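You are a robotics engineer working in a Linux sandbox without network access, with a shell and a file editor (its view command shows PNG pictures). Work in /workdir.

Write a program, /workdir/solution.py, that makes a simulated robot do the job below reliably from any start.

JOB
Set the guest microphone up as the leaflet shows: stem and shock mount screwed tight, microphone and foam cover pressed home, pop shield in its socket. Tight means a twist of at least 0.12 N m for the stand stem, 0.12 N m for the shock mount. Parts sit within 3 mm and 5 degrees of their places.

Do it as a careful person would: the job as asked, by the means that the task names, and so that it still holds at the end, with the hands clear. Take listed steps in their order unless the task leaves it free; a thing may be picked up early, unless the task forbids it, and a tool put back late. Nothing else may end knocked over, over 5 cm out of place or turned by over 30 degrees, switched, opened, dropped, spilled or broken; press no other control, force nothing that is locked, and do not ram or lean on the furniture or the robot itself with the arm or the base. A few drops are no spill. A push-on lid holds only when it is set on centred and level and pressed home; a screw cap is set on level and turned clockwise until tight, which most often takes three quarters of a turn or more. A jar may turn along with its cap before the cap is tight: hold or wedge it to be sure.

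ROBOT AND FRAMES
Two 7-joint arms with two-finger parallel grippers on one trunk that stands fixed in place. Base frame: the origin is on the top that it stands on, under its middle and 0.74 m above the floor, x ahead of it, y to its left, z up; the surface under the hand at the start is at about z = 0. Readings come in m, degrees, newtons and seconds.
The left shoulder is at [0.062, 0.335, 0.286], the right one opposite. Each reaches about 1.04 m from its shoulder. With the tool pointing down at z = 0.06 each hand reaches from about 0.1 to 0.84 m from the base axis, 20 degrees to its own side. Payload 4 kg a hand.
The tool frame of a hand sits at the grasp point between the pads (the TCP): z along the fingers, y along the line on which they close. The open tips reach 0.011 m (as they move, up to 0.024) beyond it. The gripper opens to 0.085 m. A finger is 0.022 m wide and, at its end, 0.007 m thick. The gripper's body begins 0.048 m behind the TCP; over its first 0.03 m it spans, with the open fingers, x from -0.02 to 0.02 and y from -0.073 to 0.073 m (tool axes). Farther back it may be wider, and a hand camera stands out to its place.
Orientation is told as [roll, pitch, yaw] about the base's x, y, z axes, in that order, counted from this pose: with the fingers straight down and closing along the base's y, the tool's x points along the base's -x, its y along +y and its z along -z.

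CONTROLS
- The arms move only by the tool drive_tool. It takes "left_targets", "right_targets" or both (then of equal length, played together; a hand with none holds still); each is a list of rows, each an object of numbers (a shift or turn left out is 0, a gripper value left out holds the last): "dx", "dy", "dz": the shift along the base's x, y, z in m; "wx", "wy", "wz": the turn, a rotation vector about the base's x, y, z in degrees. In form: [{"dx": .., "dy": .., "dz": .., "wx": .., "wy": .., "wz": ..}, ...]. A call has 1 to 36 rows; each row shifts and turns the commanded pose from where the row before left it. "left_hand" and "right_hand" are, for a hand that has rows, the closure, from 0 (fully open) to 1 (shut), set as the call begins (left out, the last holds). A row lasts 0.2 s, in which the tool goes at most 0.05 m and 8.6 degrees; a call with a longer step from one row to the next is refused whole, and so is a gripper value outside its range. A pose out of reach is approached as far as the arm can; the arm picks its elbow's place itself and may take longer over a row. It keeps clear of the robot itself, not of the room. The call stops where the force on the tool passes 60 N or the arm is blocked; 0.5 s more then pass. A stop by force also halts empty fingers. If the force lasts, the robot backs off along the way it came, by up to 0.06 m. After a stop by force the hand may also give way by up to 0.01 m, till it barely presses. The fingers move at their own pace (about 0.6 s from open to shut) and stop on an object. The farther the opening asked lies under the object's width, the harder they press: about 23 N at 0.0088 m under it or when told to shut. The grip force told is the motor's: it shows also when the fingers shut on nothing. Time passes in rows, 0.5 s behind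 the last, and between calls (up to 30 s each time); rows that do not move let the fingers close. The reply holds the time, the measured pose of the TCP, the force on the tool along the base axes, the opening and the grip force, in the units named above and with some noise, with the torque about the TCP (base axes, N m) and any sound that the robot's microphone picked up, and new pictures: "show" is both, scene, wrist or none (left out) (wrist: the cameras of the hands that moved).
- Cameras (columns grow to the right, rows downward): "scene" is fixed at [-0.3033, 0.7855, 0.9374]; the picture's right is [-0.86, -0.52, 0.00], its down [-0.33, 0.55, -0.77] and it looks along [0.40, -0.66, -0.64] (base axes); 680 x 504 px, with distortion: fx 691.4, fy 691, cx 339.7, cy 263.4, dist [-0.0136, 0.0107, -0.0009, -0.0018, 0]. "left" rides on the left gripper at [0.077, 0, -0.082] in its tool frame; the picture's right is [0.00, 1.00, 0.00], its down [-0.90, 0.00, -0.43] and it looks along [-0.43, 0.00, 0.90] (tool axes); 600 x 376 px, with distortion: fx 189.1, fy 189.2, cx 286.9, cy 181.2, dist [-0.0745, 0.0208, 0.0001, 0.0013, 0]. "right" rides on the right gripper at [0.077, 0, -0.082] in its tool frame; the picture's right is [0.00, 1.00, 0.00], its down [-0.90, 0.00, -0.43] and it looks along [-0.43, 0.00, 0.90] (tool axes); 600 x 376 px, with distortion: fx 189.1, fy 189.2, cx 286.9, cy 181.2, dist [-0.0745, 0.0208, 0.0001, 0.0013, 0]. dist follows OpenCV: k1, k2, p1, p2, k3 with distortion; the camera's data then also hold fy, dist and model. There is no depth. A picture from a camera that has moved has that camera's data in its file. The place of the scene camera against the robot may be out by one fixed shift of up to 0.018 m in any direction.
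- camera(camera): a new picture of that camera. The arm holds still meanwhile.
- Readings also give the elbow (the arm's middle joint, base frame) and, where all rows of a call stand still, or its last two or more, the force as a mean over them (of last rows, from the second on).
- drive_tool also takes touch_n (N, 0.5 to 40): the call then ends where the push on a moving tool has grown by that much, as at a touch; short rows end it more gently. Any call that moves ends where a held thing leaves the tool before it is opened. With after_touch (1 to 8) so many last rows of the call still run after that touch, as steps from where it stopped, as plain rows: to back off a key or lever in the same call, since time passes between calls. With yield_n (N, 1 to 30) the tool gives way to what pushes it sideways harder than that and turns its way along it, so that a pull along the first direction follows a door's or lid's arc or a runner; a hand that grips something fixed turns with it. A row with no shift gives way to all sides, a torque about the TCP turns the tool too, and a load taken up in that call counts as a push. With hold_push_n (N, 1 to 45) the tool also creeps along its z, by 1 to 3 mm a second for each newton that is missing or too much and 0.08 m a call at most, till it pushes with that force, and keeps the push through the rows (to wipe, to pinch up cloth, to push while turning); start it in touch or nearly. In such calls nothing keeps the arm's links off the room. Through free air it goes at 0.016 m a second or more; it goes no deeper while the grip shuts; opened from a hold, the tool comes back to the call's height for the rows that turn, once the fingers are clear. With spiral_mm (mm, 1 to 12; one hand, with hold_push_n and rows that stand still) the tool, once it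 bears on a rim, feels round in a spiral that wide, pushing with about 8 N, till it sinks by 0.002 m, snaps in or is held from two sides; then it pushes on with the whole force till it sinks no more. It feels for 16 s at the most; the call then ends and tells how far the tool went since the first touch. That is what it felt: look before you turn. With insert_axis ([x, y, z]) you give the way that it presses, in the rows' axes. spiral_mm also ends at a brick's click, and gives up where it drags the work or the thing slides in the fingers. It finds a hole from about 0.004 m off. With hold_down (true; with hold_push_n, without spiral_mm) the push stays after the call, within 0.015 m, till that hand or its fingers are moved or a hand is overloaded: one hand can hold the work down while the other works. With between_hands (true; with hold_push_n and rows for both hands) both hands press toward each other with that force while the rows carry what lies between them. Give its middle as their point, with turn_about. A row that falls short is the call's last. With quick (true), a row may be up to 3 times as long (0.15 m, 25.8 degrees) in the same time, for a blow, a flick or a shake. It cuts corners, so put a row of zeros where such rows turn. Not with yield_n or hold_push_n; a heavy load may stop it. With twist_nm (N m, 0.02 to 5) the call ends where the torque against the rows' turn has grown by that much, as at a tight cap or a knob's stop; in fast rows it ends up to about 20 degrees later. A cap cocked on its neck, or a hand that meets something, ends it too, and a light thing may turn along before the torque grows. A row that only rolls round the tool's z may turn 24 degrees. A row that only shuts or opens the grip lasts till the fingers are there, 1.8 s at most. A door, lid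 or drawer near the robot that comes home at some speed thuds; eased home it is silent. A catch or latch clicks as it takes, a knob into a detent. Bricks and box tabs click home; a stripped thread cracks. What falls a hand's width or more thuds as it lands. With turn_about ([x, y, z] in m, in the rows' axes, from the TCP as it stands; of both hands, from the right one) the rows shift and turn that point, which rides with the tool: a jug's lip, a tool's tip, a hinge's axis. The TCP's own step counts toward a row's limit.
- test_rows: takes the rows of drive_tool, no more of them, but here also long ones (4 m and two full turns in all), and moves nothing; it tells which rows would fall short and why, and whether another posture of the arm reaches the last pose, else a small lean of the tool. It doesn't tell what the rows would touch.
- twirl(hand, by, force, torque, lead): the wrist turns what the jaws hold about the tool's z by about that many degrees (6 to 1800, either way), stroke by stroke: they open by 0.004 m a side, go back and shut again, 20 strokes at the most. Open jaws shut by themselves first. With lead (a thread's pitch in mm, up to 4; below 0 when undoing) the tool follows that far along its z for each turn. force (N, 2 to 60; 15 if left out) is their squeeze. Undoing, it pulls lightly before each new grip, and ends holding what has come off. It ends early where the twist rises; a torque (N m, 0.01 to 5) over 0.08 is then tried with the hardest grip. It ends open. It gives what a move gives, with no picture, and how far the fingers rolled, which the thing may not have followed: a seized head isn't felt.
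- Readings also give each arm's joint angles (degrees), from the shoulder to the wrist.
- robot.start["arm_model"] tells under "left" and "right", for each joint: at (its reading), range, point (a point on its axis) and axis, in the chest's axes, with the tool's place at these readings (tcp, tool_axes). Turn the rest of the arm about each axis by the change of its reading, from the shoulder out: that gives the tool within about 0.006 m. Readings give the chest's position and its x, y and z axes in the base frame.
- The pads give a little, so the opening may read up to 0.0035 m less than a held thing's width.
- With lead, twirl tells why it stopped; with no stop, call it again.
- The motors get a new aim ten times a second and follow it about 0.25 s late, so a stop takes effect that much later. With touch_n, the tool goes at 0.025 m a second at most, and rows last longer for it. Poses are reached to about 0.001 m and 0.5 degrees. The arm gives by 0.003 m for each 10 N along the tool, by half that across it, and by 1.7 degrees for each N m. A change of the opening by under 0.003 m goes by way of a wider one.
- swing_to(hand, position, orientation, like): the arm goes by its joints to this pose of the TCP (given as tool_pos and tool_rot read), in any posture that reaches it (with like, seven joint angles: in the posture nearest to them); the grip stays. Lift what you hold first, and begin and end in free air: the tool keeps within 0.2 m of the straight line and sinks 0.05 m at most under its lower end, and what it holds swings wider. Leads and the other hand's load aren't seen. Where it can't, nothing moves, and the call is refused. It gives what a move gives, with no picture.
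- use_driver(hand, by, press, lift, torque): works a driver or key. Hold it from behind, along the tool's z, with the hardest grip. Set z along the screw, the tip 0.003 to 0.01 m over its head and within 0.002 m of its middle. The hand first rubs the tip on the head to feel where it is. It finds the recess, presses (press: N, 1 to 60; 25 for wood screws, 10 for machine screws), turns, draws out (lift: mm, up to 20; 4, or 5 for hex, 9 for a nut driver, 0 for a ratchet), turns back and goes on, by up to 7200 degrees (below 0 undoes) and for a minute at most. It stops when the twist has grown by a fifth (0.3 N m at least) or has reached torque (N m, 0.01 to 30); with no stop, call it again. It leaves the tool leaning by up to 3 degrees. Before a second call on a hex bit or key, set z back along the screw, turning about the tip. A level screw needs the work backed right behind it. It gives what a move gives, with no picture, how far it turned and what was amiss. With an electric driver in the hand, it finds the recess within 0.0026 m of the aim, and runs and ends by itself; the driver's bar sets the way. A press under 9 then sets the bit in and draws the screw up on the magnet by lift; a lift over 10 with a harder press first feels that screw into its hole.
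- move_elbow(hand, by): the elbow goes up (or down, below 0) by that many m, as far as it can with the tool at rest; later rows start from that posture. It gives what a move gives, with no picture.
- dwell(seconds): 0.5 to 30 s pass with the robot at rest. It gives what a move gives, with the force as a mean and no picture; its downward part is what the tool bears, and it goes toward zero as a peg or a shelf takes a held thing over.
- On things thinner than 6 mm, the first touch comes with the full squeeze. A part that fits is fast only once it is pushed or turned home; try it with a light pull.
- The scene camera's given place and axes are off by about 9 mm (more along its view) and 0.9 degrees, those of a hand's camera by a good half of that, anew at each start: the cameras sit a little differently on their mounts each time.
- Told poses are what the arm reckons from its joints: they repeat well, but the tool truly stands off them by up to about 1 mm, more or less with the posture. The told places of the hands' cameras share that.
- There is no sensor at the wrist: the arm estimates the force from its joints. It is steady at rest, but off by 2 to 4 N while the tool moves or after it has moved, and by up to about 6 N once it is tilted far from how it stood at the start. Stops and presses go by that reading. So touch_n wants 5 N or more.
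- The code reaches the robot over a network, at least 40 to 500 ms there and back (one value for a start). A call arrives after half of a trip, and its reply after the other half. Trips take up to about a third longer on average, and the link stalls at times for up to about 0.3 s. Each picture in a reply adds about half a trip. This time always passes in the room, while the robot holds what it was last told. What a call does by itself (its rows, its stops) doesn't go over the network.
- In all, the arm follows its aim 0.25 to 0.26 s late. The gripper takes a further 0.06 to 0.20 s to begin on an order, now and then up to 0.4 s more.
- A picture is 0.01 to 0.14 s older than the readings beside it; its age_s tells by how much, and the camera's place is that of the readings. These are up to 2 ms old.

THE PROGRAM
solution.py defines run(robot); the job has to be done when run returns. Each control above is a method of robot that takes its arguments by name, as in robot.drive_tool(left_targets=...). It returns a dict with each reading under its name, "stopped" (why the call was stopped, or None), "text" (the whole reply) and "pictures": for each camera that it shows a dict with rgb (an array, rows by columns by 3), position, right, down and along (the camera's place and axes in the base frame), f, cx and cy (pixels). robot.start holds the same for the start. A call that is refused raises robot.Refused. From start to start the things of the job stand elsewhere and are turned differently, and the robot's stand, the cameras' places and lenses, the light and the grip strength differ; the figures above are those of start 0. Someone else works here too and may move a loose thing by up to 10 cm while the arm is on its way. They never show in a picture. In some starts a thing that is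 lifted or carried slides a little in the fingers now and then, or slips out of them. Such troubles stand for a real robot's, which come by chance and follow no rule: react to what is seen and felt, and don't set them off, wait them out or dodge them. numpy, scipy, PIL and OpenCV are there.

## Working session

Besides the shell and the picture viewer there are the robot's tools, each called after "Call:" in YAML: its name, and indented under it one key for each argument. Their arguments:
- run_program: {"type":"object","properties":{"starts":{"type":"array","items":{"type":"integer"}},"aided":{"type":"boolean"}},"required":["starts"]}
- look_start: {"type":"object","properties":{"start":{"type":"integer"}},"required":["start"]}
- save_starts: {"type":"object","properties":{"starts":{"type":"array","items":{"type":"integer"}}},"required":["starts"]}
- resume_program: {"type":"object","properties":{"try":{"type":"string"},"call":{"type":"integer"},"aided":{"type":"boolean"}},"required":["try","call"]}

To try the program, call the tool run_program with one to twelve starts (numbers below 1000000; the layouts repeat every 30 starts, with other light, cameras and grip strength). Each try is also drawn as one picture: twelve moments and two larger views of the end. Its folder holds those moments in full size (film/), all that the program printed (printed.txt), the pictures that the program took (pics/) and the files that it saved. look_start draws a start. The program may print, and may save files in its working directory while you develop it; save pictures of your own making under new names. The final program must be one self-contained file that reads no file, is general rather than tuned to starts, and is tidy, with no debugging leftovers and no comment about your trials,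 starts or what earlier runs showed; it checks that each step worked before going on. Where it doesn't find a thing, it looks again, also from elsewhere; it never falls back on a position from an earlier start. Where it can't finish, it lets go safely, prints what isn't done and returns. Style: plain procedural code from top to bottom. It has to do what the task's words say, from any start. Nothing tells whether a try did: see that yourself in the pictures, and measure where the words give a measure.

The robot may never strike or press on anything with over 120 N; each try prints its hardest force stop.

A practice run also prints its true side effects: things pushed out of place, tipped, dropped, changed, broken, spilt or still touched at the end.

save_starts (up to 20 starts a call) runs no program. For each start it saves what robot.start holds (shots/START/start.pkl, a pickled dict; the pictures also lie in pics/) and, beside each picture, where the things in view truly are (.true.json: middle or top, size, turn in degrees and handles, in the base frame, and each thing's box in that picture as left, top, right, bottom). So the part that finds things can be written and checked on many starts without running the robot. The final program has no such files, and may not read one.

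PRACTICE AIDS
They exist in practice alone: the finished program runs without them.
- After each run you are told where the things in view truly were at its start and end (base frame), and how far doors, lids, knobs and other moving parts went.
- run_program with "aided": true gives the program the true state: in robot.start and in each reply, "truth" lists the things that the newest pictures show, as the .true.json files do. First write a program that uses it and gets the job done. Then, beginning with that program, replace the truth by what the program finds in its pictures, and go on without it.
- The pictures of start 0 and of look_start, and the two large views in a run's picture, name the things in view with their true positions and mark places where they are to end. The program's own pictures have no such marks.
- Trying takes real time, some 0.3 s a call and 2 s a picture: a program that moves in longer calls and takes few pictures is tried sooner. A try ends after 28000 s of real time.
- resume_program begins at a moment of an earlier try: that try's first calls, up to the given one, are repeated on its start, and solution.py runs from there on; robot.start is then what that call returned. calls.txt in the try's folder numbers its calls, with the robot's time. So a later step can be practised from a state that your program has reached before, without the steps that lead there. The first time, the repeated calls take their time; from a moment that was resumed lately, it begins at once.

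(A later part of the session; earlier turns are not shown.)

```bash
cd /workdir && cat src/40_cameras.py src/44_outlines.py
```

```text
# ---------------------------------------------------------------- cameras

CAMERA_PLACE = np.array([0.077, 0, -0.082])
OPPONENT_COLOURS = np.array([[0.33, 0.34, 0.33], [1.5, -1.5, 0.0], [1.0, 1.0, -2.0]], np.float32)
LOG_COLOURS = np.array([[0.33, 0.34, 0.33], [1.0, -1.0, 0.0], [0.0, 1.0, -1.0]], np.float32)


def take_view(job, hand):
    """A picture of the hand's camera, taken at rest, with the robot as it stood."""
    picture = hold(job, hand, show="wrist")["pictures"][hand]
    lens = SimpleNamespace(focal=np.array([picture["f"], picture["fy"]]), middle=np.array([picture["cx"], picture["cy"]]),
                           dist=np.array(picture["dist"], float))
    view = SimpleNamespace(hand=hand, rgb=np.asarray(picture["rgb"], np.uint8), lens=lens, tool=where(job, hand),
                           told_place=np.array(picture["position"], float),
                           told_axes=np.column_stack([picture["right"], picture["down"], picture["along"]]),
                           robot=np.vstack([fixed_balls(), arm_balls(job, "left"), arm_balls(job, "right")]))
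    return develop(job, view)


def develop(job, view):
    """Adds what the searches need: the corrected camera, the colours, and where the robot is not in the way."""
    aim_camera(view, job.corrections.get(view.hand, np.zeros(6)))
    blurred = cv2.GaussianBlur(view.rgb.astype(np.float32), (0, 0), 0.7)
    view.smooth = blurred @ OPPONENT_COLOURS.T
    height, width = blurred.shape[:2]
    coarse = np.stack(np.meshgrid(np.arange(1.5, width, 4), np.arange(1.5, height, 4)), axis=-1)
    flat = cv2.undistortPoints(((coarse - view.lens.middle) / view.lens.focal).reshape(-1, 1, 2), np.eye(3), view.lens.dist)
    rays = np.column_stack([flat[:, 0], np.ones(len(flat))]) @ view.axes.T
    blocked = hidden(view.place, view.place + 2 * rays, view.robot + [0, 0, 0, 0.003]).reshape(coarse.shape[:2])
    view.clear = cv2.resize(1 - blocked.astype(np.float32), (width, height))
    shade = np.log(blurred + 3) @ LOG_COLOURS.T
    if view.hand not in job.table_shades:
        pixels = project(view, floor_grid((0.05, 0.4), (-0.3, 0.3), 0.015)).reshape(-1, 2)
        shades = sample(shade, pixels[sample(view.clear, pixels) > 0.9])
        alike = cdist(*[shades / [0.2, 0.025, 0.025]] * 2) < 1
        job.table_shades[view.hand] = np.median(shades[alike[alike.sum(axis=1).argmax()]], axis=0)
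    view.shade = shade - job.table_shades[view.hand]
    return view


def likeness(shades, colour):
    """From 0 to 1, how well shades agree with a named colour."""
    low, high = np.array(COLOURS[colour], np.float32).T
    return np.clip(0.5 + np.minimum(shades - low, high - shades) / np.float32([0.3, 0.04, 0.05]), 0, 1).min(axis=-1)


def floor_grid(xs, ys, step):
    x, y = np.meshgrid(np.arange(*xs, step), np.arange(*ys, step))
    return np.stack([x, y, 0 * x], axis=-1)


def hidden(eye, points, balls):
    """Which points have a ball between them and the eye; the balls round the eye itself don't count."""
    balls = balls[np.linalg.norm(balls[:, :3] - eye, axis=1) > balls[:, 3] + 0.005]
    sight, centres = points - eye, balls[:, :3] - eye
    ahead = unit(sight) @ centres.T
    along = np.clip(ahead, 0, np.linalg.norm(sight, axis=1, keepdims=True))
    return ((centres**2).sum(axis=1) - 2 * along * ahead + along**2 < balls[:, 3] ** 2).any(axis=1)


def viewpoints(job, hand, name, earlier=(), above=0.05):
    """Poses for a close look at a thing, best first; turned away from the earlier ones if any are given."""
    thing = job.things[name]
    point, top = middle_of(name, thing), balls_of(name, thing)[:, 2].max()
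    body, obstacles = body_of(job, hand), obstacle_balls(job, hand)
    screens = obstacle_balls(job, hand, leave_out=[name] + job.on_stand * (name == "foot"))
    screens = screens[(screens[:, 2] > 0.045) & (np.linalg.norm(screens[:, :2] - point[:2], axis=1) > screens[:, 3] + 0.02)]
    options = []
    for yaw, rise, back in itertools.product(range(0, 360, 30), np.arange(above, 0.36, 0.045), (-0.02, 0.025, 0.05, 0.077, 0.12)):
        spot = point + (CAMERA_PLACE[0] - back) * heading(yaw)
        cost = rise + 0.5 * abs(back - 0.025) + 0.0001 * abs(wrap(yaw - job.aim[hand][3]))
        cost += sum(0.12 * max(1 - abs(wrap(yaw - other[3])) / 100, 0) for other in earlier)
        options.append((cost, np.array([spot[0], spot[1], top + rise, yaw, 0, 0])))
    for _, pose in sorted(options, key=lambda option: option[0]):
        eye = pose[:3] + tool_axes(pose) @ CAMERA_PLACE
        if (lowest(body, pose) > 0.04 and room_at(hand, pose, body, obstacles) > 0.025
                and not hidden(eye, point + 0.012 * ring(4), screens).any()):
            yield pose


def first_that_works(action, options, tries=4):
    """Does the action with one option after the other until it meets no setback."""
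    setback = Setback("no way to do it within reach")
    for option in itertools.islice(options, tries):
        try:
            return action(option)
        except Setback as latest:
            setback = latest
    raise setback


def look_from(job, hand, poses):
    def look(pose):
        travel(job, hand, pose)
        return take_view(job, hand)
    return first_that_works(look, poses)


def aim_camera(view, correction):
    """Sets the view's place and axes: those told, corrected by a shift and a turn in the camera's own frame."""
    view.place = view.told_place + view.told_axes @ correction[:3]
    view.axes = view.told_axes @ Rotation.from_rotvec(correction[3:]).as_matrix()
    return view


def project(view, points):
    """Pixels of points; those behind the camera or far outside its field come out far off the picture."""
    local = (points - view.place) @ view.axes
    depth = np.maximum(local[..., 2], 1e-4)
    x, y = local[..., 0] / depth, local[..., 1] / depth
    k1, k2, p1, p2, k3 = view.lens.dist
    square = np.minimum(x * x + y * y, 6.0)
    scale = 1 + square * (k1 + square * (k2 + square * k3))
    bent = np.stack([x * scale + 2 * p1 * x * y + p2 * (square + 2 * x * x),
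                     y * scale + 2 * p2 * x * y + p1 * (square + 2 * y * y)], axis=-1)
    return np.where(square[..., None] < 6, bent * view.lens.focal + view.lens.middle, -1000.0)


def sample(image, pixels, outside=0.0):
    """The image's values at pixels of any array shape, interpolated."""
    flat = pixels.reshape(-1, 2).astype(np.float32)
    padded = np.resize(flat, (len(flat) // 1000 + 1, 1000, 2))
    values = cv2.remap(image, padded, None, cv2.INTER_LINEAR, borderValue=(outside,) * 4)
    return values.reshape(-1, *image.shape[2:])[:len(flat)].reshape(*pixels.shape[:-1], *image.shape[2:])
# ---------------------------------------------------------------- fitting outlines


@functools.cache
def pieces_of(name):
    """Convex point sets in the part's frame, each with whether it is a flat mark that shows from above."""
    pieces = [(np.vstack([ring(72) * radius + z * UP for z, radius in section]), False)
              for section in PARTS[name].sections]
    if name in ("foot", "stem"):
        pieces.append((ring(48) * 0.005 + length_of(name) * UP, True))
    if name == "stem":
        pieces.append((ring(72) * 0.011 + 0.06 * UP, True))
    if name == "foot":
        corners = np.array([[1, 1], [1, -1], [-1, -1], [-1, 1]])
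        for half, levels, marked in ((SOCKET_HALF, (0.002, SOCKET_TOP), False), (SLOT_HALF, (SOCKET_TOP,), True)):
            pieces.append((np.array([[SOCKET_OUT + x, y, z] for x, y in corners * half for z in levels]), marked))
    if name == "shield":
        rim = ring(72)[:, [2, 0, 1]] * DISC_RADIUS + DISC_HEIGHT * UP
        pieces.append((np.vstack([rim + [x, 0, 0] for x in (-DISC_HALF, DISC_HALF)]), False))
    return pieces


def outline(view, name, thing, most=200):
    """Points along the part's outline in a view (in the part's frame), and the outward normals in the picture."""
    def flatten(points):
        local = (points @ thing.axes.T + thing.base - view.place) @ view.axes
        return local[:, :2] / np.maximum(local[:, 2:], 0.01) * view.lens.focal

    loops = []
    from_above = unit(view.place - thing.base - length_of(name) * thing.axes[:, 2]) @ thing.axes[:, 2] > 0.3
    for points, marked in pieces_of(name):
        if marked and not from_above:
            continue
        order = cv2.convexHull(flatten(points).astype(np.float32), clockwise=False, returnPoints=False)[:, 0]
        loops.append((points[np.append(order, order[0])], marked))
    spacing = max(2.0, max(cv2.arcLength(flatten(loop).astype(np.float32), False) for loop, _ in loops) / most)
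    kept, ahead = [], []
    for loop, marked in loops:
        lengths = np.append(0, np.cumsum(np.linalg.norm(np.diff(flatten(loop), axis=0), axis=1)))
        stations = np.linspace(0, lengths[-1], int(lengths[-1] / spacing) + 2, endpoint=False) + 0.5
        points, beyond = (np.column_stack([np.interp(stations + step, lengths, loop[:, i], period=lengths[-1])
                                           for i in range(3)]) for step in (0, 0.2))
        shows = np.ones(len(points), bool)
        for other, _ in loops:
            if other is not loop and not marked:
                corners = flatten(other)
                inward = unit(np.diff(corners, axis=0)) @ [[0, 1], [-1, 0]]
                shows &= (flatten(points) @ inward.T - (corners[:-1] * inward).sum(axis=1)).min(axis=1) < -1.0
        kept.append(points[shows])
        ahead.append(beyond[shows])
    points, beyond = np.vstack(kept), np.vstack(ahead)
    step = pixels_of(view, thing, beyond) - pixels_of(view, thing, points)
    return points, step @ [[0, -1], [1, 0]] / (np.linalg.norm(step, axis=1, keepdims=True) + 1e-9)


def pixels_of(view, thing, points):
    return project(view, points @ thing.axes.T + thing.base)


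def find_edges(view, name, thing, reach, screens):
    """For the visible outline points, the nearest clear edge across the outline within reach pixels."""
    points, normals = outline(view, name, thing)
    pixels = pixels_of(view, thing, points)
    seen = ((pixels > 4) & (pixels < np.array(view.rgb.shape[1::-1]) - 5)).all(axis=1)
    seen &= ~hidden(view.place, points @ thing.axes.T + thing.base, screens)
    points, normals, pixels = points[seen], normals[seen], pixels[seen]
    offsets = np.arange(-reach - 1.5, reach + 1.6, 0.5)
    across = pixels[:, None] + offsets[:, None] * normals[:, None]
    along = normals[:, None, ::-1] * [1, -1]
    colours = np.mean([sample(view.smooth, across + shift * along) for shift in (-1.2, 0, 1.2)], axis=0)
    slope = np.linalg.norm(colours[:, 4:] - colours[:, :-4], axis=2)
    offsets = offsets[2:-2]
    peaks = (slope[:, 1:-1] >= slope[:, :-2]) & (slope[:, 1:-1] > slope[:, 2:])
    merit = peaks * np.sqrt(slope[:, 1:-1]) * np.exp(-0.5 * (offsets[1:-1] / reach) ** 2)
    rows, best = np.arange(len(points)), merit.argmax(axis=1) + 1
    before, peak, after = (slope[rows, best + k] for k in (-1, 0, 1))
    offset = offsets[best] + np.clip(0.25 * (before - after) / np.minimum(before - 2 * peak + after, -1e-6), -0.25, 0.25)
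    weight = np.clip((peak - 4) / 14, 0, 1) * (merit.max(axis=1) > 0)
    return SimpleNamespace(points=points, normals=normals, targets=pixels + offset[:, None] * normals, weight=weight,
                           share=seen.mean())


def misfit(view, thing, edges):
    return ((pixels_of(view, thing, edges.points) - edges.targets) * edges.normals).sum(axis=1)


def nudged(name, thing, change, frame):
    """The thing shifted, and turned about its middle, by a change given in the frame's axes."""
    turn = Rotation.from_rotvec(frame @ change[3:]).as_matrix()
    middle = middle_of(name, thing)
    return SimpleNamespace(base=middle + turn @ (thing.base - middle) + frame @ change[:3], axes=turn @ thing.axes)


def robust_solution(residuals, start):
    return least_squares(residuals, start, loss="cauchy", diff_step=None, max_nfev=12).x


def fit_outline(views, name, thing, freedom, screens, frame=np.eye(3), reaches=(6, 3, 1.5)):
    """Moves a thing until its outline lies on the edges in the views; gives it and the share that does.

    freedom tells how far it may be expected to shift (m) and turn (degrees) along the frame's axes.
    """
    freedom = np.array([*freedom[:3], *np.radians(freedom[3:])])
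    change, fitted = np.zeros(6), thing
    for reach in reaches:
        found = [(view, find_edges(view, name, fitted, reach, np.vstack([view.robot, screens]))) for view in views]

        def residuals(values):
            trial = nudged(name, thing, values * freedom, frame)
            return np.concatenate([values] + [edges.weight * misfit(view, trial, edges) / (0.25 * reach + 0.2)
                                              for view, edges in found])

        change = robust_solution(residuals, change)
        fitted = nudged(name, thing, change * freedom, frame)
    fitted.match = [float(((np.abs(misfit(view, fitted, edges)) < 1) * (edges.weight > 0.2)).sum()
                          / max(len(edges.weight), 12)) for view, edges in found]
    return fitted


def fit_camera(groups, screens, slack=0.02):
    """The correction of one hand camera that makes the foot's outline agree in all views.

    Each group is a place of the foot with the views taken while it stood there.
    """
    camera_freedom = np.array([0.004] * 3 + [np.radians(0.5)] * 3)
    foot_freedom = np.array([slack, slack, 0, 0, 0, 0.1])

    def unpack(values):
        feet = [nudged("foot", foot, values[6 * k + 6:6 * k + 12] * foot_freedom, np.eye(3)) for k, (foot, _) in enumerate(groups)]
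        return [(aim_camera(view, values[:6] * camera_freedom), foot) for foot, (_, views) in zip(feet, groups) for view in views]

    values = np.zeros(6 + 6 * len(groups))
    for reach in (12, 6, 3, 1.5, 1.5):
        found = [find_edges(view, "foot", foot, reach, np.vstack([view.robot, screens])) for view, foot in unpack(values)]

        def residuals(trial):
            return np.concatenate([trial] + [edges.weight * misfit(view, foot, edges) / (0.25 * reach + 0.2)
                                             for (view, foot), edges in zip(unpack(trial), found)])

        values = robust_solution(residuals, values)
    errors = np.concatenate([misfit(view, foot, edges)[edges.weight > 0.2] for (view, foot), edges in zip(unpack(values), found)])
    return values[:6] * camera_freedom, float(np.mean(np.abs(errors) < 0.7))
```

```bash
cd /workdir && cat src/46_finding.py
```

```text
# ---------------------------------------------------------------- finding things

CELL = 0.004
SURE = {"foot": 0.55, "stem": 0.33, "mount": 0.55, "mic": 0.42, "foam": 0.6, "shield": 0.5}
SHADE_WEIGHTS = np.float32([0.7, 4, 4])
FLOOR = floor_grid((-0.3, 0.9), (-0.9, 0.9), CELL)


def unscreened(job, view, leave_out=(), leaflet=True):
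    """1 where neither the robot nor a known thing shows in the view."""
    mask = view.clear.copy()
    things = dict(job.things, **({job.held.name: held_thing(job)} if job.held else {}))
    shapes = [pixels_of(view, thing, points) for name, thing in things.items() if name not in leave_out
              for points, _ in pieces_of(name)]
    if leaflet and job.leaflet:
        shapes.append(project(view, leaflet_points(job.leaflet, *np.mgrid[-1.03:1.04:0.103, -0.02:1.03:0.052])).reshape(-1, 2))
    for pixels in shapes:
        pixels = pixels[pixels[:, 0] > -999].round().astype(np.int32)
        if len(pixels) > 2:
            cv2.fillConvexPoly(mask, cv2.convexHull(pixels), 0)
            cv2.polylines(mask, [cv2.convexHull(pixels)], True, 0, 3)
    return mask


def share_in_colour(views, masks, points, colours):
    """For each point, the share of the views seeing it in which it has one of the colours."""
    votes, seen = np.zeros(points.shape[:-1]), np.zeros(points.shape[:-1])
    for view, mask in zip(views, masks):
        pixels = project(view, points)
        shows = sample(mask, pixels)
        votes += shows * sample(np.max([likeness(view.shade, colour) for colour in colours], axis=0), pixels)
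        seen += shows
    return votes / (seen + 0.1)


def patches(cells, least):
    """The cells that belong to connected patches of at least that many."""
    _, labels, stats, _ = cv2.connectedComponentsWithStats(cells.astype(np.uint8))
    return cells & (stats[labels, cv2.CC_STAT_AREA] >= least)


def map_table(job, views):
    """Sets job.table: for each cell of the floor, how far inside the table's edge it lies."""
    bare = share_in_colour(views, [view.clear for view in views], FLOOR, ["table"]) > 0.4
    bare = cv2.morphologyEx(bare.astype(np.uint8), cv2.MORPH_OPEN, np.ones((5, 5), np.uint8)) > 0
    hull = cv2.convexHull(cv2.findNonZero(patches(bare, bare.sum() // 5).astype(np.uint8)))
    top = cv2.fillConvexPoly(np.zeros(bare.shape, np.uint8), hull, 1)
    job.table = cv2.distanceTransform(top, cv2.DIST_L2, 5) * CELL


def find_leaflet(job, views):
    """The leaning sheet, by its lower edge and the lower ends of its sides against the table."""
    across = np.concatenate([np.linspace(-0.9, 0.9, 13), np.repeat([-0.95, 0.95], 5)])
    up = np.concatenate([np.full(13, 0.03), np.tile(np.linspace(0.04, 0.36, 5), 2)])
    beside = np.where(np.arange(23) < 13, across, 1.1 * across), np.where(np.arange(23) < 13, -0.04, up)
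    papers = [cv2.dilate(likeness(view.shade, "paper"), np.ones((2, 2))) * view.clear for view in views]
    tables = [likeness(view.shade, "table") * view.clear for view in views]

    def best_of(spots, yaws):
        results = []
        for yaw in yaws:
            sheet = thing_at([0, 0, 0], yaw)
            inner, outer = (spots[:, None] + leaflet_points(sheet, *probes) for probes in ((across, up), beside))
            hits = np.sum([sample(paper, project(view, inner)) * sample(table, project(view, outer))
                           for view, paper, table in zip(views, papers, tables)], axis=0)
            scores = np.tanh(hits).mean(axis=1)
            results.append((scores.max(), yaw, spots[scores.argmax()]))
        return max(results, key=lambda result: result[0])

    papery = share_in_colour(views, [view.clear for view in views], FLOOR, ["paper"]) > 0.4
    near_paper = cv2.dilate(patches(papery, 30).astype(np.uint8), np.ones((9, 9), np.uint8)) > 0
    spots = FLOOR[::3, ::3][(near_paper & (job.table > 0.06))[::3, ::3]]
    if len(spots):
        _, yaw, spot = best_of(spots, range(-90, 91, 5))
        score, yaw, spot = best_of(spot + floor_grid((-0.03, 0.03), (-0.03, 0.03), CELL).reshape(-1, 3), yaw + np.arange(-5, 6))
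        job.leaflet = thing_at(spot, yaw) if score > 0.4 else None


def map_wall(job):
    """The wall stands along the table's edge behind the leaflet."""
    top = FLOOR[job.table > 0]
    turn = cv2.minAreaRect(top[:, :2].astype(np.float32))[2]
    behind = job.leaflet.axes[:, 0] if job.leaflet else heading(0)
    back = max((heading(turn + quarter) for quarter in (0, 90, 180, 270)), key=lambda way: way @ behind)
    middle, along = back * ((top @ back).max() + 0.1), np.cross(UP, back)
    job.wall = np.vstack([chain(middle - along + z * UP, middle + along + z * UP, 0.1) for z in np.arange(0, 0.8, 0.07)])


def map_wood(job, views):
    """Sets job.wood: for each cell, how far inside a wooden board's edge it lies."""
    wood = share_in_colour(views, [unscreened(job, view) for view in views], FLOOR + BOARD_TOP * UP, ["wood"]) > 0.4
    wood = patches(wood & (job.table > 0), 60).astype(np.uint8)
    wood = cv2.morphologyEx(wood, cv2.MORPH_CLOSE, cv2.getStructuringElement(cv2.MORPH_ELLIPSE, (15, 15)))
    job.wood = cv2.distanceTransform(wood, cv2.DIST_L2, 5) * CELL


def map_boards(job):
    """The boards as balls: their tops, pegs along their middles, and the ring and socket of the shield's block."""
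    tops = [(FLOOR[::2, ::2][job.wood[::2, ::2] > inset], z) for inset, z in ((0.005, BOARD_TOP), (0.034, PEG_TOP))]
    shield = job.things.get("shield")
    if shield and stands(shield):
        ends = [shield.base + side * RING_OUT * shield.axes[:, 0] for side in (1, -1)]
        inside = [np.sum(np.linalg.norm(tops[0][0] - end, axis=1) < 0.04) for end in ends]
        tops += [(spot * [1, 1, 0] + 0.013 * ring(10), RING_TOP) for spot in (shield.base, ends[np.argmax(inside)])]
        job.shield_front = unit(shield.base - ends[np.argmax(inside)])
    job.boards = np.vstack([np.column_stack([spots + (z - 0.006) * UP, np.full(len(spots), 0.006)]) for spots, z in tops])


def key_height(name):
    """The height on a part of the middle of its bulk."""
    return {"foot": 0.02, "mount": 0.036, "shield": DISC_HEIGHT}.get(name, length_of(name) / 2)


def thickness_of(name):
    return np.vstack(PARTS[name].sections)[:, 1].max()


def stances(name):
    """The part standing, and lying, in all its headings; each with the middle of its bulk over the origin."""
    yaws = {"foot": range(0, 360, 6), "shield": range(0, 180, 6)}.get(name, [0])
    level = BOARD_TOP + 0.001 if name == "shield" else 0
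    yield [thing_at(level * UP, yaw) for yaw in yaws]
    if name != "foot":
        yield [thing_at(thickness_of(name) * UP - key_height(name) * heading(yaw), yaw, 90)
               for yaw in np.arange(0, 360, min(0.75 / length_of(name), 12))]


def variants(job, view, name, thing):
    """The thing and its look-alikes: end for end, and up on a board."""
    things = [thing]
    if name in ("mount", "foam") or name in ("stem", "mic") and not stands(thing):
        pivot = length_of(name) if stands(thing) else 2 * key_height(name)
        things.append(SimpleNamespace(base=thing.base + pivot * thing.axes[:, 2], axes=thing.axes * [1, -1, -1]))
    sight = view.place - middle_of(name, thing)
    if job.wood[cells_near(middle_of(name, thing), 0.035)].any() and name not in ("foot", "shield"):
        things += [SimpleNamespace(base=thing.base + sight * BOARD_TOP / sight[2], axes=thing.axes) for thing in things]
    return things


def contrast(view, mask, name, thing, shifts):
    """For each shift of a thing: the share of its outline with its own colour inside and another outside,
    and the share that is in sight."""
    points, normals = outline(view, name, thing, most=32)
    inset = max(0.0035 * view.lens.focal[0] / np.linalg.norm(middle_of(name, thing) - view.place), 1.6)
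    pixels = project(view, points @ thing.axes.T + thing.base + shifts[:, None])
    deep, inner, outer = (sample(view.shade, pixels + step * inset * normals) for step in (-2, -1, 1))
    right = np.zeros(pixels.shape[:2])
    painted = np.zeros(len(points), bool)
    for low, high, colour in PARTS[name].paint:
        band = (points[:, 2] >= low) & (points[:, 2] <= high)
        right[:, band] = np.maximum(likeness(inner[:, band], colour), likeness(deep[:, band], colour))
        painted |= band
    steps = [np.linalg.norm((inside - outer) * SHADE_WEIGHTS, axis=2) for inside in (inner, deep)]
    edge = np.clip((steps[0] + np.minimum(steps[1], 3 * steps[0])) / 0.7 - 0.25, 0, 1)
    shows = sample(mask, pixels - inset * normals) * painted / max(painted.sum(), 1)
    return (shows * right * edge).sum(axis=1), shows.sum(axis=1)


def standing_out(views, masks, name, height):
    """For each cell, how much a blob of the part's colour and no more than its width shows at a height over it."""
    width = 2 * DISC_RADIUS if name == "shield" else 2 * thickness_of(name)
    disc = cv2.getStructuringElement(cv2.MORPH_ELLIPSE, (int(width / CELL) * 2 + 1,) * 2)
    votes, seen = np.zeros((2, *FLOOR.shape[:2]), np.float32)
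    for view, mask in zip(views, masks):
        pixels = project(view, FLOOR + height * UP)
        own = np.max([likeness(view.shade, colour) for _, _, colour in PARTS[name].paint], axis=0)
        foreign = np.clip(np.linalg.norm(view.shade * SHADE_WEIGHTS, axis=2) / 0.6 - 0.25, 0, 1)
        shows = sample(mask, pixels)
        votes += shows * cv2.morphologyEx(sample(own * foreign, pixels) * shows, cv2.MORPH_TOPHAT, disc)
        seen += shows
    return cv2.blur(votes / (seen + 0.7), (int(width / CELL / 3) * 2 + 1,) * 2)


def best_place(views, masks, name, options, allowed, near):
    """The best of the options at the allowed cells where the part's colour stands out, with its score."""
    key = options[0].base + key_height(name) * options[0].axes[:, 2]
    promise = standing_out(views, masks, name, key[2]) * allowed
    enough = max(0.5 * promise.max(), 0.08)
    if near is not None:
        promise[cells_near(near, CELL)] = 1
    best, best_score = None, 0.0
    for _ in range(8):
        row, column = np.unravel_index(promise.argmax(), promise.shape)
        if promise[row, column] < enough:
            break
        tile = np.s_[max(row - 6, 0):row + 7, max(column - 6, 0):column + 7]
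        promise[tile] = 0
        middle, shifts = FLOOR[row, column], FLOOR[tile] - FLOOR[row, column]
        sights = [(view, mask) for view, mask in zip(views, masks) if sample(mask, project(view, middle + shifts + key)).mean() > 0.3]
        for option in options:
            thing = SimpleNamespace(base=option.base + middle, axes=option.axes)
            hits, seen = np.zeros((2, *shifts.shape[:2]))
            for view, mask in sights:
                hit, shows = (part.reshape(hits.shape) for part in contrast(view, mask, name, thing, shifts.reshape(-1, 3)))
                hits += (hit + cv2.dilate(hit, np.ones((3, 3)))) / 2
                seen += shows
            scores = allowed[tile] * hits / (seen + 0.3)
            if scores.max() > best_score:
                best, best_score = SimpleNamespace(base=thing.base + shifts.reshape(-1, 3)[scores.argmax()], axes=thing.axes), scores.max()
    return best, best_score


def guesses(job, views, name, near=None):
    """The best place of a part in each stance, all over the table or near a point, with their scores."""
    masks = [unscreened(job, view, [name]) for view in views]
    allowed = job.table > 0.03
    for spot in job.ruled_out.get(name, []):
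        allowed &= ~cells_near(spot, 0.04)
    if near is not None:
        allowed &= cells_near(near, 0.16)
    found = []
    for options in stances(name):
        in_block = name == "shield" and stands(options[0])
        found.append(best_place(views, masks, name, options, allowed & (job.wood > 0.012) if in_block else allowed, near))
    return [(thing, score) for thing, score in found if score > 0.25]


def cells_near(point, distance):
    return np.linalg.norm((FLOOR - point)[..., :2], axis=-1) < distance


def screens_for(job, leave_out):
    things = dict(job.things, **({job.held.name: held_thing(job)} if job.held else {}))
    return np.vstack([np.zeros((0, 4))] + [balls_of(name, thing) for name, thing in things.items() if name not in leave_out])


def quality_of(view, mask, name, fit):
    """From 0 to 1, how well the edges and colours in a view agree with a fitted part."""
    hit, shows = contrast(view, mask, name, fit, np.zeros((1, 3)))
    return np.mean(fit.match) * np.sqrt(hit[0] / (shows[0] + 0.05))


def refine(job, views, name, thing, reaches=(8, 4, 2, 1.5)):
    """Fits a resting part to close views. A lying one is taken to lie flat, unless it fits much better propped up."""
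    upright = abs(thing.axes[2, 2]) > 0.98
    freedoms = [(0.005, 0.005, 0, 0, 0, 8 * (not upright or name in ("foot", "shield")))]
    freedoms += [] if upright else [(0.005, 0.005, 0.006, 6, 6, 8)]
    screens, mask = screens_for(job, [name]), unscreened(job, views[-1], [name])
    fits = [fit_outline(views, name, thing, freedom, screens, reaches=reaches) for freedom in freedoms]
    for fit in fits:
        fit.quality = quality_of(views[-1], mask, name, fit)
    propped = fits[-1].quality > fits[0].quality + 0.1 and lowest(balls_of(name, fits[-1])) > -0.003
    return fits[-1] if propped else fits[0]


def slot_heading(job, view, foot):
    """The heading in which the socket's black slot shows on the foot, and how clearly."""
    yaws = np.arange(0, 360, 1.0)
    probes = np.array([[SOCKET_OUT + out + x, y, SOCKET_TOP] for out in (-0.0015, 0, 0.0015)
                       for x, y in ((0, -0.003), (0, 0.003), (-0.007, 0), (0.007, 0), (0, -0.01), (0, 0.01))])
    points = np.array([probes @ spin(2, yaw).T for yaw in yaws]) + foot.base
    light = sample(view.shade, project(view, points))[..., 0].reshape(len(yaws), 3, 6)
    clearness = (light[..., 2:].min(axis=2) - light[..., :2].max(axis=2)).max(axis=1)
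    clearness *= sample(unscreened(job, view, ["foot"]), project(view, points)).min(axis=1)
    return yaws[clearness.argmax()], clearness.max()


def fit_foot(job, view, foot):
    """Fits the foot to a close view. Its heading is read off the slot, and kept where that doesn't show."""
    fit = refine(job, [view], "foot", foot)
    yaw, clearness = slot_heading(job, view, fit)
    if clearness > 0.5:
        fit = refine(job, [view], "foot", thing_at(fit.base, yaw), reaches=(2, 1.5))
    else:
        fit.axes = foot.axes
    fit.slot_shows = clearness > 0.5
    return fit


def recognise(job, view, name, near):
    """The part as a close view shows it near a point, or None."""
    found = guesses(job, [view], name, near)
    fits = [refine(job, [view], name, variant) for thing, score in found if score > 0.6 * max(score for _, score in found)
            for variant in variants(job, view, name, thing)]
    best = max(fits, key=lambda fit: fit.quality, default=None)
    return best if best and best.quality > SURE[name] else None


def marks_of(view, name, thing):
    """Visible points of a part's outline and of the lines round it, with their normals in the picture and weights."""
    points, normals = outline(view, name, thing, most=400 if name == "shield" else 110)
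    if name == "shield":
        telling = (points[:, 2] > 0.025) & ((points[:, 2] < 0.15) | (np.abs(normals[:, 1]) > 0.5))
        points, normals = points[telling], normals[telling]
    for z, radius in LINES[name]:
        outward = ring(max(int(radius * 2500), 20))
        line = radius * outward + z * UP
        sight = unit((view.place - thing.base) @ thing.axes - line)
        shows = sight[:, 2] > 0.3 if z > length_of(name) - 0.003 else (sight * outward).sum(axis=1) > 0.1
        step = pixels_of(view, thing, line + 1e-4 * np.cross(UP, outward)) - pixels_of(view, thing, line)
        points, normals = np.vstack([points, line[shows]]), np.vstack([normals, unit(step[shows, ::-1] * [1, -1])])
    seen = ~hidden(view.place, points @ thing.axes.T + thing.base, view.robot)
    weights = 0.3 + normals[:, 1] ** 2 if name == "shield" else np.ones(len(points))
    return points[seen], normals[seen].astype(np.float32), weights[seen]


def fit_held(job, view, felt=False):
    """Measures in the hand's own view how its part has slid and swung between the pads.

    Where the part's depth in the fingers has just been felt, that is kept.
    """
    held, slim = job.held, job.held.name == "shield"
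    frame = tool_axes(view.tool)
    tones = np.sqrt(cv2.GaussianBlur(view.rgb.astype(np.float32), (0, 0), 0.7)) @ OPPONENT_COLOURS.T
    slopes = [cv2.Sobel(tones, cv2.CV_32F, *way) for way in ((1, 0), (0, 1))]
    along = held.axes[:, 2]

    def swung(angle):
        return SimpleNamespace(base=view.tool[:3] + frame @ spin(1, angle) @ held.base, axes=frame @ spin(1, angle) @ held.axes)

    expected_weight = marks_of(view, held.name, swung(0))[2].sum()

    def best_slide(angle, slides, marks=None):
        thing = swung(angle)
        points, normals, weights = marks or marks_of(view, held.name, thing)
        pixels = project(view, points @ thing.axes.T + thing.base + (slides @ frame.T)[:, None])
        across = sample(slopes[0], pixels) * normals[:, :1] + sample(slopes[1], pixels) * normals[:, 1:]
        strength = np.linalg.norm(uniform_filter1d(across, 3, axis=1), axis=2)
        surprise = np.log1p((slides / [0.002, 0.001, 0.008]) ** 2).sum(axis=1) + np.log1p(angle**2)
        if felt:
            surprise += ((slides @ along) / 0.0007) ** 2
        support = strength / (strength + 2) @ weights / max(weights.sum(), expected_weight, 8)
        scores = support - (0.018 if slim else 0.006) * surprise
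        return scores.max(), angle, slides[scores.argmax()]

    def lattice(*spans):
        return 0.0012 * np.array(list(itertools.product(*spans)))

    step, fine = 0.6 if slim else 2.5, np.linspace(-1, 1, 7)
    slides = lattice(range(-6, 7), [0], range(-16, 17))
    fits = [best_slide(k * step, slides) for k in (range(-25, 26) if slim else range(-8, 9))]
    _, angle, slide = max(fits, key=lambda fit: fit[0])
    marks = marks_of(view, held.name, swung(angle))
    for scale in (1.3, 0.45):
        fits = [best_slide(angle + k * step, slide + scale * lattice(fine, fine, fine), marks) for k in scale * fine]
        _, angle, slide = max(fits, key=lambda fit: fit[0])
    held.base, held.axes = spin(1, angle) @ held.base + slide, spin(1, angle) @ held.axes
```

```bash
cd /workdir && cat src/50_looking.py src/60_handling.py
```

```text
# ---------------------------------------------------------------- looking around


def survey(job):
    """Views of the whole table from high up with both hands' cameras."""
    views = []
    for hand in sorted(SIDE, key=lambda hand: hand != job.busy):
        employ(job, hand)
        for x, y, yaw in ((0.25, 0.08, 0), (0.24, 0.3, 90), (0.18, 0.54, 180)):
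            pose = np.array([x, y * SIDE[hand], 0.38, yaw * SIDE[hand], 0, 0])
            if room_at(hand, pose, hand_balls(WIDEST), obstacle_balls(job, hand)) > 0.04:
                with contextlib.suppress(Setback):
                    views.append(look_from(job, hand, [pose]))
            if views and job.table is None:
                map_room(job, views)
    if not views:
        raise Setback("the table could not be looked at")
    return views


def map_room(job, views):
    map_table(job, views)
    find_leaflet(job, views)
    map_wall(job)


def guess_place(job, views, name):
    """Notes the likeliest place of a part in views from high up; standing is likelier than lying."""
    found = guesses(job, views, name)
    if found:
        job.things[name] = max(found, key=lambda guess: guess[1] + 0.06 * stands(guess[0]))[0]
    return bool(found)


def take_stock(job):
    """Maps the table, finds the parts roughly and calibrates both hand cameras on the stand's foot."""
    views = survey(job)
    map_room(job, views)
    map_wood(job, views)
    if not guess_place(job, views, "foot"):
        views = survey(job)
        if not guess_place(job, views, "foot"):
            raise Setback("the stand's foot was not found")
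    for hand in {view.hand for view in views}:
        own = [view for view in views if view.hand == hand]
        job.corrections[hand], _ = fit_camera([(job.things["foot"], own)], np.zeros((0, 4)), slack=0.005)
    for name in ("foot", "foam", "shield", "mount", "mic", "stem"):
        guess_place(job, views, name)
    map_boards(job)
    surveyed = job.things["foot"]
    for hand in sorted(SIDE, key=lambda hand: hand != job.busy):
        with contextlib.suppress(Setback):
            calibrate(job, hand, [(surveyed, [view for view in views if view.hand == hand])])


def calibrate(job, hand, groups):
    """Looks at the foot from several sides until one correction of the camera explains all views."""
    poses = []
    for _ in range(9):
        foot, view = find_stand(job, hand, viewpoints(job, hand, "foot", poses, above=0.05 if poses else 0.14))
        poses.append(view.tool)
        if not groups or gap(foot.base, groups[-1][0].base) > 0.012:
            groups.append((foot, []))
        groups[-1] = (foot, groups[-1][1] + [view])
        correction, agreement = fit_camera(groups, screens_for(job, ["foot"]))
        if agreement < 0.7:
            groups, poses = [], []
            continue
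        job.corrections[hand] = correction
        set_stand(job, refine(job, groups[-1][1][-3:], "foot", foot))
        if len(groups[-1][1]) >= 3 and len(poses) >= 4:
            return


def seat_of(job, name):
    foot = job.things["foot"]
    out = SOCKET_OUT if name == "shield" else 0
    return SimpleNamespace(base=foot.base + out * foot.axes[:, 0] + PARTS[name].seat * UP, axes=foot.axes)


def set_stand(job, foot):
    job.things["foot"] = foot
    for name in job.on_stand:
        job.things[name] = seat_of(job, name)


def stand_in(job, view):
    """Notes where the stand is in this view, be it where it was or nearby; tells whether it shows."""
    known = job.things["foot"]
    foot = fit_foot(job, view, known)
    if foot.quality < 0.75:
        for name in job.on_stand:
            del job.things[name]
        anew = SimpleNamespace(base=(recognise(job, view, "foot", known.base) or known).base, axes=known.axes)
        set_stand(job, anew)
        foot = max(foot, fit_foot(job, view, anew), key=lambda fit: fit.quality)
    set_stand(job, foot if foot.quality > SURE["foot"] else known)
    return foot.quality > SURE["foot"]


def find_stand(job, hand, poses):
    """Looks at the stand from the first of the poses, then from higher up and from other sides."""
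    view = look_from(job, hand, poses)
    earlier = []
    while not stand_in(job, view):
        if len(earlier) == 3:
            raise Setback("the stand is not where it was")
        view = look_from(job, hand, viewpoints(job, hand, "foot", earlier, above=0.25))
        earlier.append(view.tool)
    return job.things["foot"], view


def find_socket(job, hand):
    """Looks at the stand from one side after the other until the socket's slot shows."""
    earlier = [job.aim[hand]]
    for _ in range(4):
        foot, view = find_stand(job, hand, viewpoints(job, hand, "foot", earlier))
        if foot.slot_shows:
            return
        earlier.append(view.tool)
    raise Setback("the socket does not show")


def handiest(job, point):
    """The hands in the order in which they suit a point."""
    return sorted(SIDE, key=lambda hand: abs(gap(shoulder(hand), point) - 0.42) - 0.15 * (hand == job.busy))


def look_at(job, name, earlier=(), above=0.05):
    def look(hand):
        return look_from(job, hand, viewpoints(job, hand, name, earlier, above))
    return first_that_works(look, handiest(job, job.things[name].base))


def locate(job, name):
    """Finds a loose part exactly: where it was, else nearby, else anywhere. Gives the close view of it."""
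    earlier = []
    for _ in range(10):
        if name not in job.things:
            guess_place(job, survey(job), name)
            earlier = []
            continue
        expected = middle_of(name, job.things[name])
        view = look_at(job, name, earlier, above=(0.05, 0.22, 0.05)[len(earlier)])
        found = recognise(job, view, name, expected)
        if found:
            if name == "shield" and found.axes[:, 0] @ job.shield_front < -0.5:
                found.axes = found.axes * [-1, -1, 1]
            job.things[name] = found
            if len(earlier) != 1 and gap(middle_of(name, found), expected) < 0.03:
                return view
            earlier = []
        elif len(earlier) < 2:
            earlier.append(view.tool)
        else:
            job.ruled_out.setdefault(name, []).append(expected)
            del job.things[name]
    job.ruled_out.pop(name, None)
    raise Setback(f"the {name} was not found")
# ---------------------------------------------------------------- taking and setting down

PLAY = 0.016


def grasp_of(hand, name, thing, pose, width):
    """How a part sits in the hand that shuts on it at this pose."""
    axes = tool_axes(pose)
    return SimpleNamespace(hand=hand, name=name, width=width, base=(thing.base - pose[:3]) @ axes, axes=axes.T @ thing.axes)


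def pose_for(grasp, thing, turn=0.0):
    """The pose of the hand that holds its part like the thing, turned about the vertical through its lower end."""
    axes = spin(2, turn) @ thing.axes @ grasp.axes.T
    return pose_of(thing.base - axes @ grasp.base, axes)


def clearing(grasp):
    """How far the open hand must draw back along its fingers to be clear of the part."""
    balls = balls_of(grasp.name, grasp)
    between = balls[np.abs(balls[:, 0]) < 0.03]
    return tip_reach(grasp.width + PLAY) + 0.016 - lowest(between)


def room_to_work(grasp, pose, obstacles):
    """The least room of the open hand at the pose and on its way there."""
    body = hand_balls(grasp.width + PLAY)
    if lowest(body[body[:, 2] < -0.04], pose) < 0.008:
        return -1.0
    room = 1.0
    for back in np.linspace(0, clearing(grasp), 3):
        room = min(room, room_at(grasp.hand, backed_off(pose, back), body, obstacles)) if room > 0 else room
    return room


def grip_poses(name, thing):
    """Poses with the fingers across the part and clear of what it rests on, each with the width they take.

    A lying part may be taken anywhere along its length, and with the finger tips barely below its middle.
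    """
    twists = range(0, 360, 15) if name != "shield" else (90, 270) if stands(thing) else (0, 180)
    support = lowest(balls_of(name, thing))
    for height, width in [(PARTS[name].grip, PARTS[name].width)] if stands(thing) else LYING_GRIPS[name]:
        fingers = hand_balls(width)
        fingers = fingers[fingers[:, 2] > -0.04]
        for twist, lean in itertools.product(twists, range(-180, 180, 15)):
            axes = thing.axes @ tool_axes([0, 0, 0, twist, lean, 0])
            if axes[2, 2] < -0.4 and abs(axes[2, 1]) < 0.55:
                pose = pose_of(thing.base + height * thing.axes[:, 2], axes)
                lift = max(support + 0.002 - lowest(fingers, pose), 0)
                if lift < tip_reach(width) - 0.004:
                    yield raised(pose, lift), width
                shallow = tip_reach(width) - 0.003 - 0.08 * width
                if not stands(thing) and lift < shallow - 0.003:
                    yield backed_off(pose, shallow), width


def whim(job):
    """A random addition to a choice's cost that grows with the setbacks, so that a failed choice is not just repeated."""
    return max(job.setbacks - 1, 0) * job.random.random()


def grasps(job, name, thing):
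    """The ways to take a resting part, each with its cost."""
    options, obstacles = [], {hand: obstacle_balls(job, hand, leave_out=[name]) for hand in SIDE}
    for (pose, width), hand in itertools.product(grip_poses(name, thing), SIDE):
        grasp = grasp_of(hand, name, thing, pose, width)
        room = room_to_work(grasp, pose, obstacles[hand])
        if room > -0.003 and room_between(hand_balls(width + PLAY), balls_of(name, grasp)) > 0:
            off_grip = np.linalg.norm(grasp.base + PARTS[name].grip * grasp.axes[:, 2]) * (name != "shield")
            grasp.cost = (slant_of(pose) + abs(pose[5]) + 12 * (hand != job.busy) + 1500 * max(0.02 - room, 0)
                          + 200 * (room < 0.002) + 80 * strain(hand, pose) + 1000 * min(off_grip, 0.03) - 500 * width
                          + 0.02 * abs(wrap(pose[3] - job.aim[hand][3])) + 0.02 * abs(posture(hand, pose).joints[6])
                          + 10 * whim(job))
            options.append(grasp)
    return options


def free_spots(job, name, hands, around):
    """Bare places on the table within easy reach of the hands, the roomy and near ones first."""
    cells = FLOOR[::7, ::7][job.table[::7, ::7] > 0.08]
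    for hand in hands:
        out = np.linalg.norm((cells - shoulder(hand))[:, :2], axis=1)
        cells = cells[(out > 0.28) & (out < 0.66)]
    obstacles = obstacle_balls(job, hands[0], leave_out=[name])
    low = obstacles[obstacles[:, 2] < 0.28]
    room = (cdist(cells[:, :2], low[:, :2]) - low[:, 3]).min(axis=1, initial=1)
    cost = 0.1 * np.linalg.norm((cells - around)[:, :2], axis=1) - np.minimum(room, 0.1)
    return [cells[k] for k in np.argsort(cost)[:30] if room[k] > thickness_of(name) + 0.02]


def resting_places(job, grasp, lying):
    """Where the held part can be set down, standing or lying, so that it is handy to take again: (thing, pose) pairs."""
    name = grasp.name
    obstacles = {hand: obstacle_balls(job, hand, leave_out=[name]) for hand in SIDE}
    fitters = [hand for hand in SIDE if can_fit(job, top_grasp(hand, name), margin=0.008)] or [grasp.hand]
    if name == "shield":
        fitters = [OTHER[hand] for hand in fitters]
    around = job.things[name].base if name in job.things else job.aim[grasp.hand][:3]
    for fitter in sorted(fitters, key=lambda hand: hand != grasp.hand):
        for spot in free_spots(job, name, [grasp.hand, fitter], around):
            options = []
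            for thing in lying_at(grasp, spot) if lying else [thing_at(spot, yaw) for yaw in range(0, 360, 20)]:
                pose, around_hand = release_pose(grasp, thing), obstacles[grasp.hand]
                room = min(room_to_work(grasp, pose, around_hand), room_between(balls_of(name, thing), around_hand))
                drop = pose[2] - pose_for(grasp, thing)[2]
                if room > 0.012 and drop < (0.012 if lying else 0.001) and strain(grasp.hand, pose) < 0.5:
                    options.append((min(room, 0.04) - 0.00005 * abs(wrap(pose[3] - job.aim[grasp.hand][3])), thing, pose))
            options.sort(key=lambda option: -option[0])
            handy = (option[1:] for option in options if is_handy(fitter, name, option[1], obstacles[fitter]))
            yield from itertools.islice(handy, 2)


def is_handy(hand, name, thing, obstacles):
    """Whether a hand can take a resting part with ease: from above, or one that lies at a slant toward its top."""
    if stands(thing):
        height, poses = PARTS[name].grip, [(yaw, 0) for yaw in range(0, 360, 20)]
    else:
        height, lean, yaw = LYING_GRIPS[name][0][0], 45 * (name != "shield"), bearing(thing.axes[:, 2])
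        poses = [(yaw, lean), (yaw + 180, -lean)]
    poses = [np.array([*(thing.base + height * thing.axes[:, 2] + 0.015 * UP), yaw, lean, 0]) for yaw, lean in poses]
    return any(room_to_work(grasp_of(hand, name, thing, pose, PARTS[name].width), pose, obstacles) > 0.02
               and strain(hand, pose) < 0.3 for pose in poses)


def release_pose(grasp, thing):
    """The pose in which the held part rests like the thing, or is as near to it as the fingers can come."""
    pose = pose_for(grasp, thing)
    return raised(pose, max(0.001 - lowest(hand_balls(grasp.width), pose), 0))


def lying_at(grasp, spot):
    """The held part lying on a spot in all headings, rolled so that the fingers close level."""
    name, closing = grasp.name, bearing(grasp.axes[1])
    for yaw, roll in itertools.product(range(0, 360, 30), (90 - closing, 270 - closing)):
        yield thing_at(spot + thickness_of(name) * UP - key_height(name) * heading(yaw), yaw, 90, roll)


def top_grasp(hand, name, twist=90, lean=0):
    """The upright part held from above."""
    return grasp_of(hand, name, thing_at([0, 0, 0]), np.array([0, 0, PARTS[name].grip, twist, lean, 0]), PARTS[name].width)


def meetings(job, grasp):
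    """Where the shield, held by its shaft, can be passed to the other hand: the giver's pose and the taker's grasp."""
    if grasp.width == PARTS["shield"].width:
        return
    giver, taker = grasp.hand, OTHER[grasp.hand]
    takes = (top_grasp(taker, "shield", twist, lean) for lean in (0, 15, -15, 30, -30, 45, -45) for twist in (90, 270))
    takes = [take for take in takes if can_fit(job, take, margin=0.004)][:4]
    obstacles = {hand: obstacle_balls(job, hand, leave_out=["shield"]) for hand in SIDE}
    body = np.vstack([hand_balls(grasp.width + PLAY), balls_of("shield", grasp)])
    for z, x, y, tilt, take in itertools.product((0.24, 0.32, 0.4), (0.28, 0.22, 0.35), (0.05, -0.03, 0.13), (45, 60), takes):
        thing = thing_at([0, 0, 0], 90 * SIDE[taker], tilt, 180 * (grasp.axes[2, 0] < 0))
        thing.base = np.array([x, y * SIDE[taker], z]) - DISC_HEIGHT * thing.axes[:, 2]
        pose = pose_for(grasp, thing)
        if all(room_at(giver, backed_off(pose, back), body, obstacles[giver]) > 0.035 for back in (0, 0.04)):
            around = np.vstack([obstacles[taker], arm_at(giver, pose, grasp.width + PLAY)])
            if all(room_to_work(take, backed_off(pose_for(take, thing), back), around) > 0.02 for back in (0, 0.03)):
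                yield pose, take


def upright_slant(grasp):
    """The hand's slant when its part stands upright."""
    return slant_of(pose_for(grasp, thing_at([0, 0, 0])))


def can_right(job, grasp):
    """Whether a part so held can be brought upright for a better grip: stood up, or passed to the other hand."""
    if grasp.name == "shield":
        return any(meetings(job, grasp))
    return upright_slant(grasp) < 55 and any(resting_places(job, grasp, lying=False))


def useful_grasps(job, name):
    """Grasps with which the part can be fitted, else righted or brought nearer, else laid down handier; the best first."""
    uses = [(0, lambda grasp: can_fit(job, grasp, margin=0.012, either_way=False)),
            (30, lambda grasp: can_fit(job, grasp, margin=0.012)),
            (60, lambda grasp: can_fit(job, grasp, margin=0.005)),
            (100, lambda grasp: can_right(job, grasp)),
            (200, lambda grasp: any(resting_places(job, grasp, lying=True)))]
    verdicts = {}
    options = itertools.product(grasps(job, name, job.things[name]), uses)
    for grasp, (detour, test) in sorted(options, key=lambda option: option[0].cost + option[1][0]):
        kind = (detour, grasp.hand, *np.round([*grasp.base, *grasp.axes[:, 2], *grasp.axes[:, 0] * (name == "shield")], 2))
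        if kind not in verdicts:
            verdicts[kind] = test(grasp)
        if verdicts[kind] and np.isfinite(grasp.cost):
            grasp.cost = np.inf
            yield grasp


def take(job, name, close_view):
    """Grips the part, after a last look from just above it, and lifts it."""
    def approach(grasp):
        employ(job, grasp.hand)
        set_fingers(job, grasp.hand, grasp.width + PLAY)
        travel(job, grasp.hand, backed_off(pose_for(grasp, job.things[name]), clearing(grasp)))
        return grasp

    grasp = first_that_works(approach, useful_grasps(job, name), tries=6)
    hand, view = grasp.hand, take_view(job, grasp.hand)
    thing = refine(job, [close_view] * (close_view.hand == hand) + [view], name, job.things[name], reaches=(4, 2, 1.5))
    if thing.quality < 0.7 * SURE[name]:
        raise Setback(f"the {name} is no longer where it was")
    job.things[name] = thing
    job.held = close_on(job, grasp, thing)
    del job.things[name]
    move(job, hand, raised(job.aim[hand], 0.045), 0.008)


def close_on(job, grasp, thing):
    """Feels the open hand forward round the part and shuts it; gives the grasp that came of it."""
    hand, name, pose = grasp.hand, grasp.name, pose_for(grasp, thing)
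    move(job, hand, backed_off(pose, clearing(grasp)))
    reply = drive(job, hand, straight(job.aim[hand], pose, 0.005), touch_n=9)
    if reply["stopped"] and np.linalg.norm(job.aim[hand][:3] - pose[:3]) > 0.004:
        move(job, hand, backed_off(pose, clearing(grasp)))
        raise Setback(f"the fingers met something on the way to the {name}")
    if reply["stopped"]:
        move(job, hand, backed_off(job.aim[hand], 0.002))
    grasp = grasp_of(hand, name, thing, where(job, hand), grasp.width)
    if abs(set_fingers(job, hand, 0) - grasp.width) > 0.004:
        draw_back(job, grasp)
        raise Setback(f"the fingers did not get hold of the {name}")
    centre_between_fingers(grasp)
    return grasp


def centre_between_fingers(grasp):
    """The flat pads bring the part's axis into the plane between them."""
    gripped = grasp.base - (grasp.base @ grasp.axes[:, 2]) * grasp.axes[:, 2]
    across = np.abs(grasp.axes[1]).argmax() if grasp.name == "shield" else None
    now = grasp.axes[:, across] * np.sign(grasp.axes[1, across]) if across is not None else \
        unit(np.array([0, 1, 0]) - grasp.axes[1, 2] * grasp.axes[:, 2])
    turn = Rotation.from_rotvec(np.cross(now, [0, 1, 0])).as_matrix()
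    grasp.base, grasp.axes = gripped * [1, 0, 1] + turn @ (grasp.base - gripped), turn @ grasp.axes


def draw_back(job, grasp):
    """Opens the fingers and draws them back clear of the part."""
    set_fingers(job, grasp.hand, grasp.width + PLAY)
    move(job, grasp.hand, backed_off(job.aim[grasp.hand], clearing(grasp)), 0.01)


def let_go(job, thing):
    """Leaves the held part resting as the thing does."""
    grasp, job.held = job.held, None
    job.things[grasp.name] = thing
    draw_back(job, grasp)


def hand_over(job):
    """Passes the shield from the hand that holds its shaft to the other, which takes it by the disc."""
    given = job.held

    def offer(meeting):
        travel(job, given.hand, meeting[0])
        fit_held(job, take_view(job, given.hand))
        return meeting[1]

    take = first_that_works(offer, meetings(job, given))
    job.waiting = given.hand
    try:
        employ(job, take.hand)
        set_fingers(job, take.hand, 0.045)
        offered = held_thing(job)
        travel(job, take.hand, backed_off(pose_for(take, offered), clearing(take) + 0.01), reset=False)
        seen = fit_outline([take_view(job, take.hand)], "shield", offered, (0.004, 0, 0, 0, 0, 5), np.zeros((0, 4)),
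                           offered.axes, (8, 4, 2, 1.5))
        job.held = close_on(job, take, seen if seen.match[0] > 0.3 else offered)
        job.waiting = take.hand
        draw_back(job, given)
    finally:
        park(job, OTHER[job.waiting])


def set_down(job):
    """Puts the held part on a free spot: standing if the hand can, else lying."""
    grasp, hand = job.held, job.held.hand
    fit_held(job, take_view(job, hand))

    def hover(place):
        travel(job, hand, raised(place[1], 0.035))
        return place[0]

    ways = [False, True] if grasp.name != "shield" and upright_slant(grasp) < 58 else [True]
    places = (itertools.islice(resting_places(job, grasp, lying), 4) for lying in ways)
    thing = first_that_works(hover, itertools.chain.from_iterable(places), tries=8)
    fit_held(job, take_view(job, hand))
    pose = release_pose(grasp, thing)
    move(job, hand, raised(pose, 0.012), 0.01)
    drive(job, hand, straight(job.aim[hand], raised(pose, -0.0012), 0.0015), touch_n=6)
    let_go(job, thing)


def fetch(job, name):
    """Ends with the part held so that it can be fitted, after setting it down and taking it anew if need be."""
    if job.held and job.setbacks % 4 == 3:
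        set_down(job)
    for _ in range(6):
        if not job.held:
            take(job, name, locate(job, name))
        if can_fit(job, job.held):
            return
        if name == "shield" and any(meetings(job, job.held)):
            hand_over(job)
        else:
            set_down(job)
    raise Setback(f"the {name} could not be taken in a way that fits")
```

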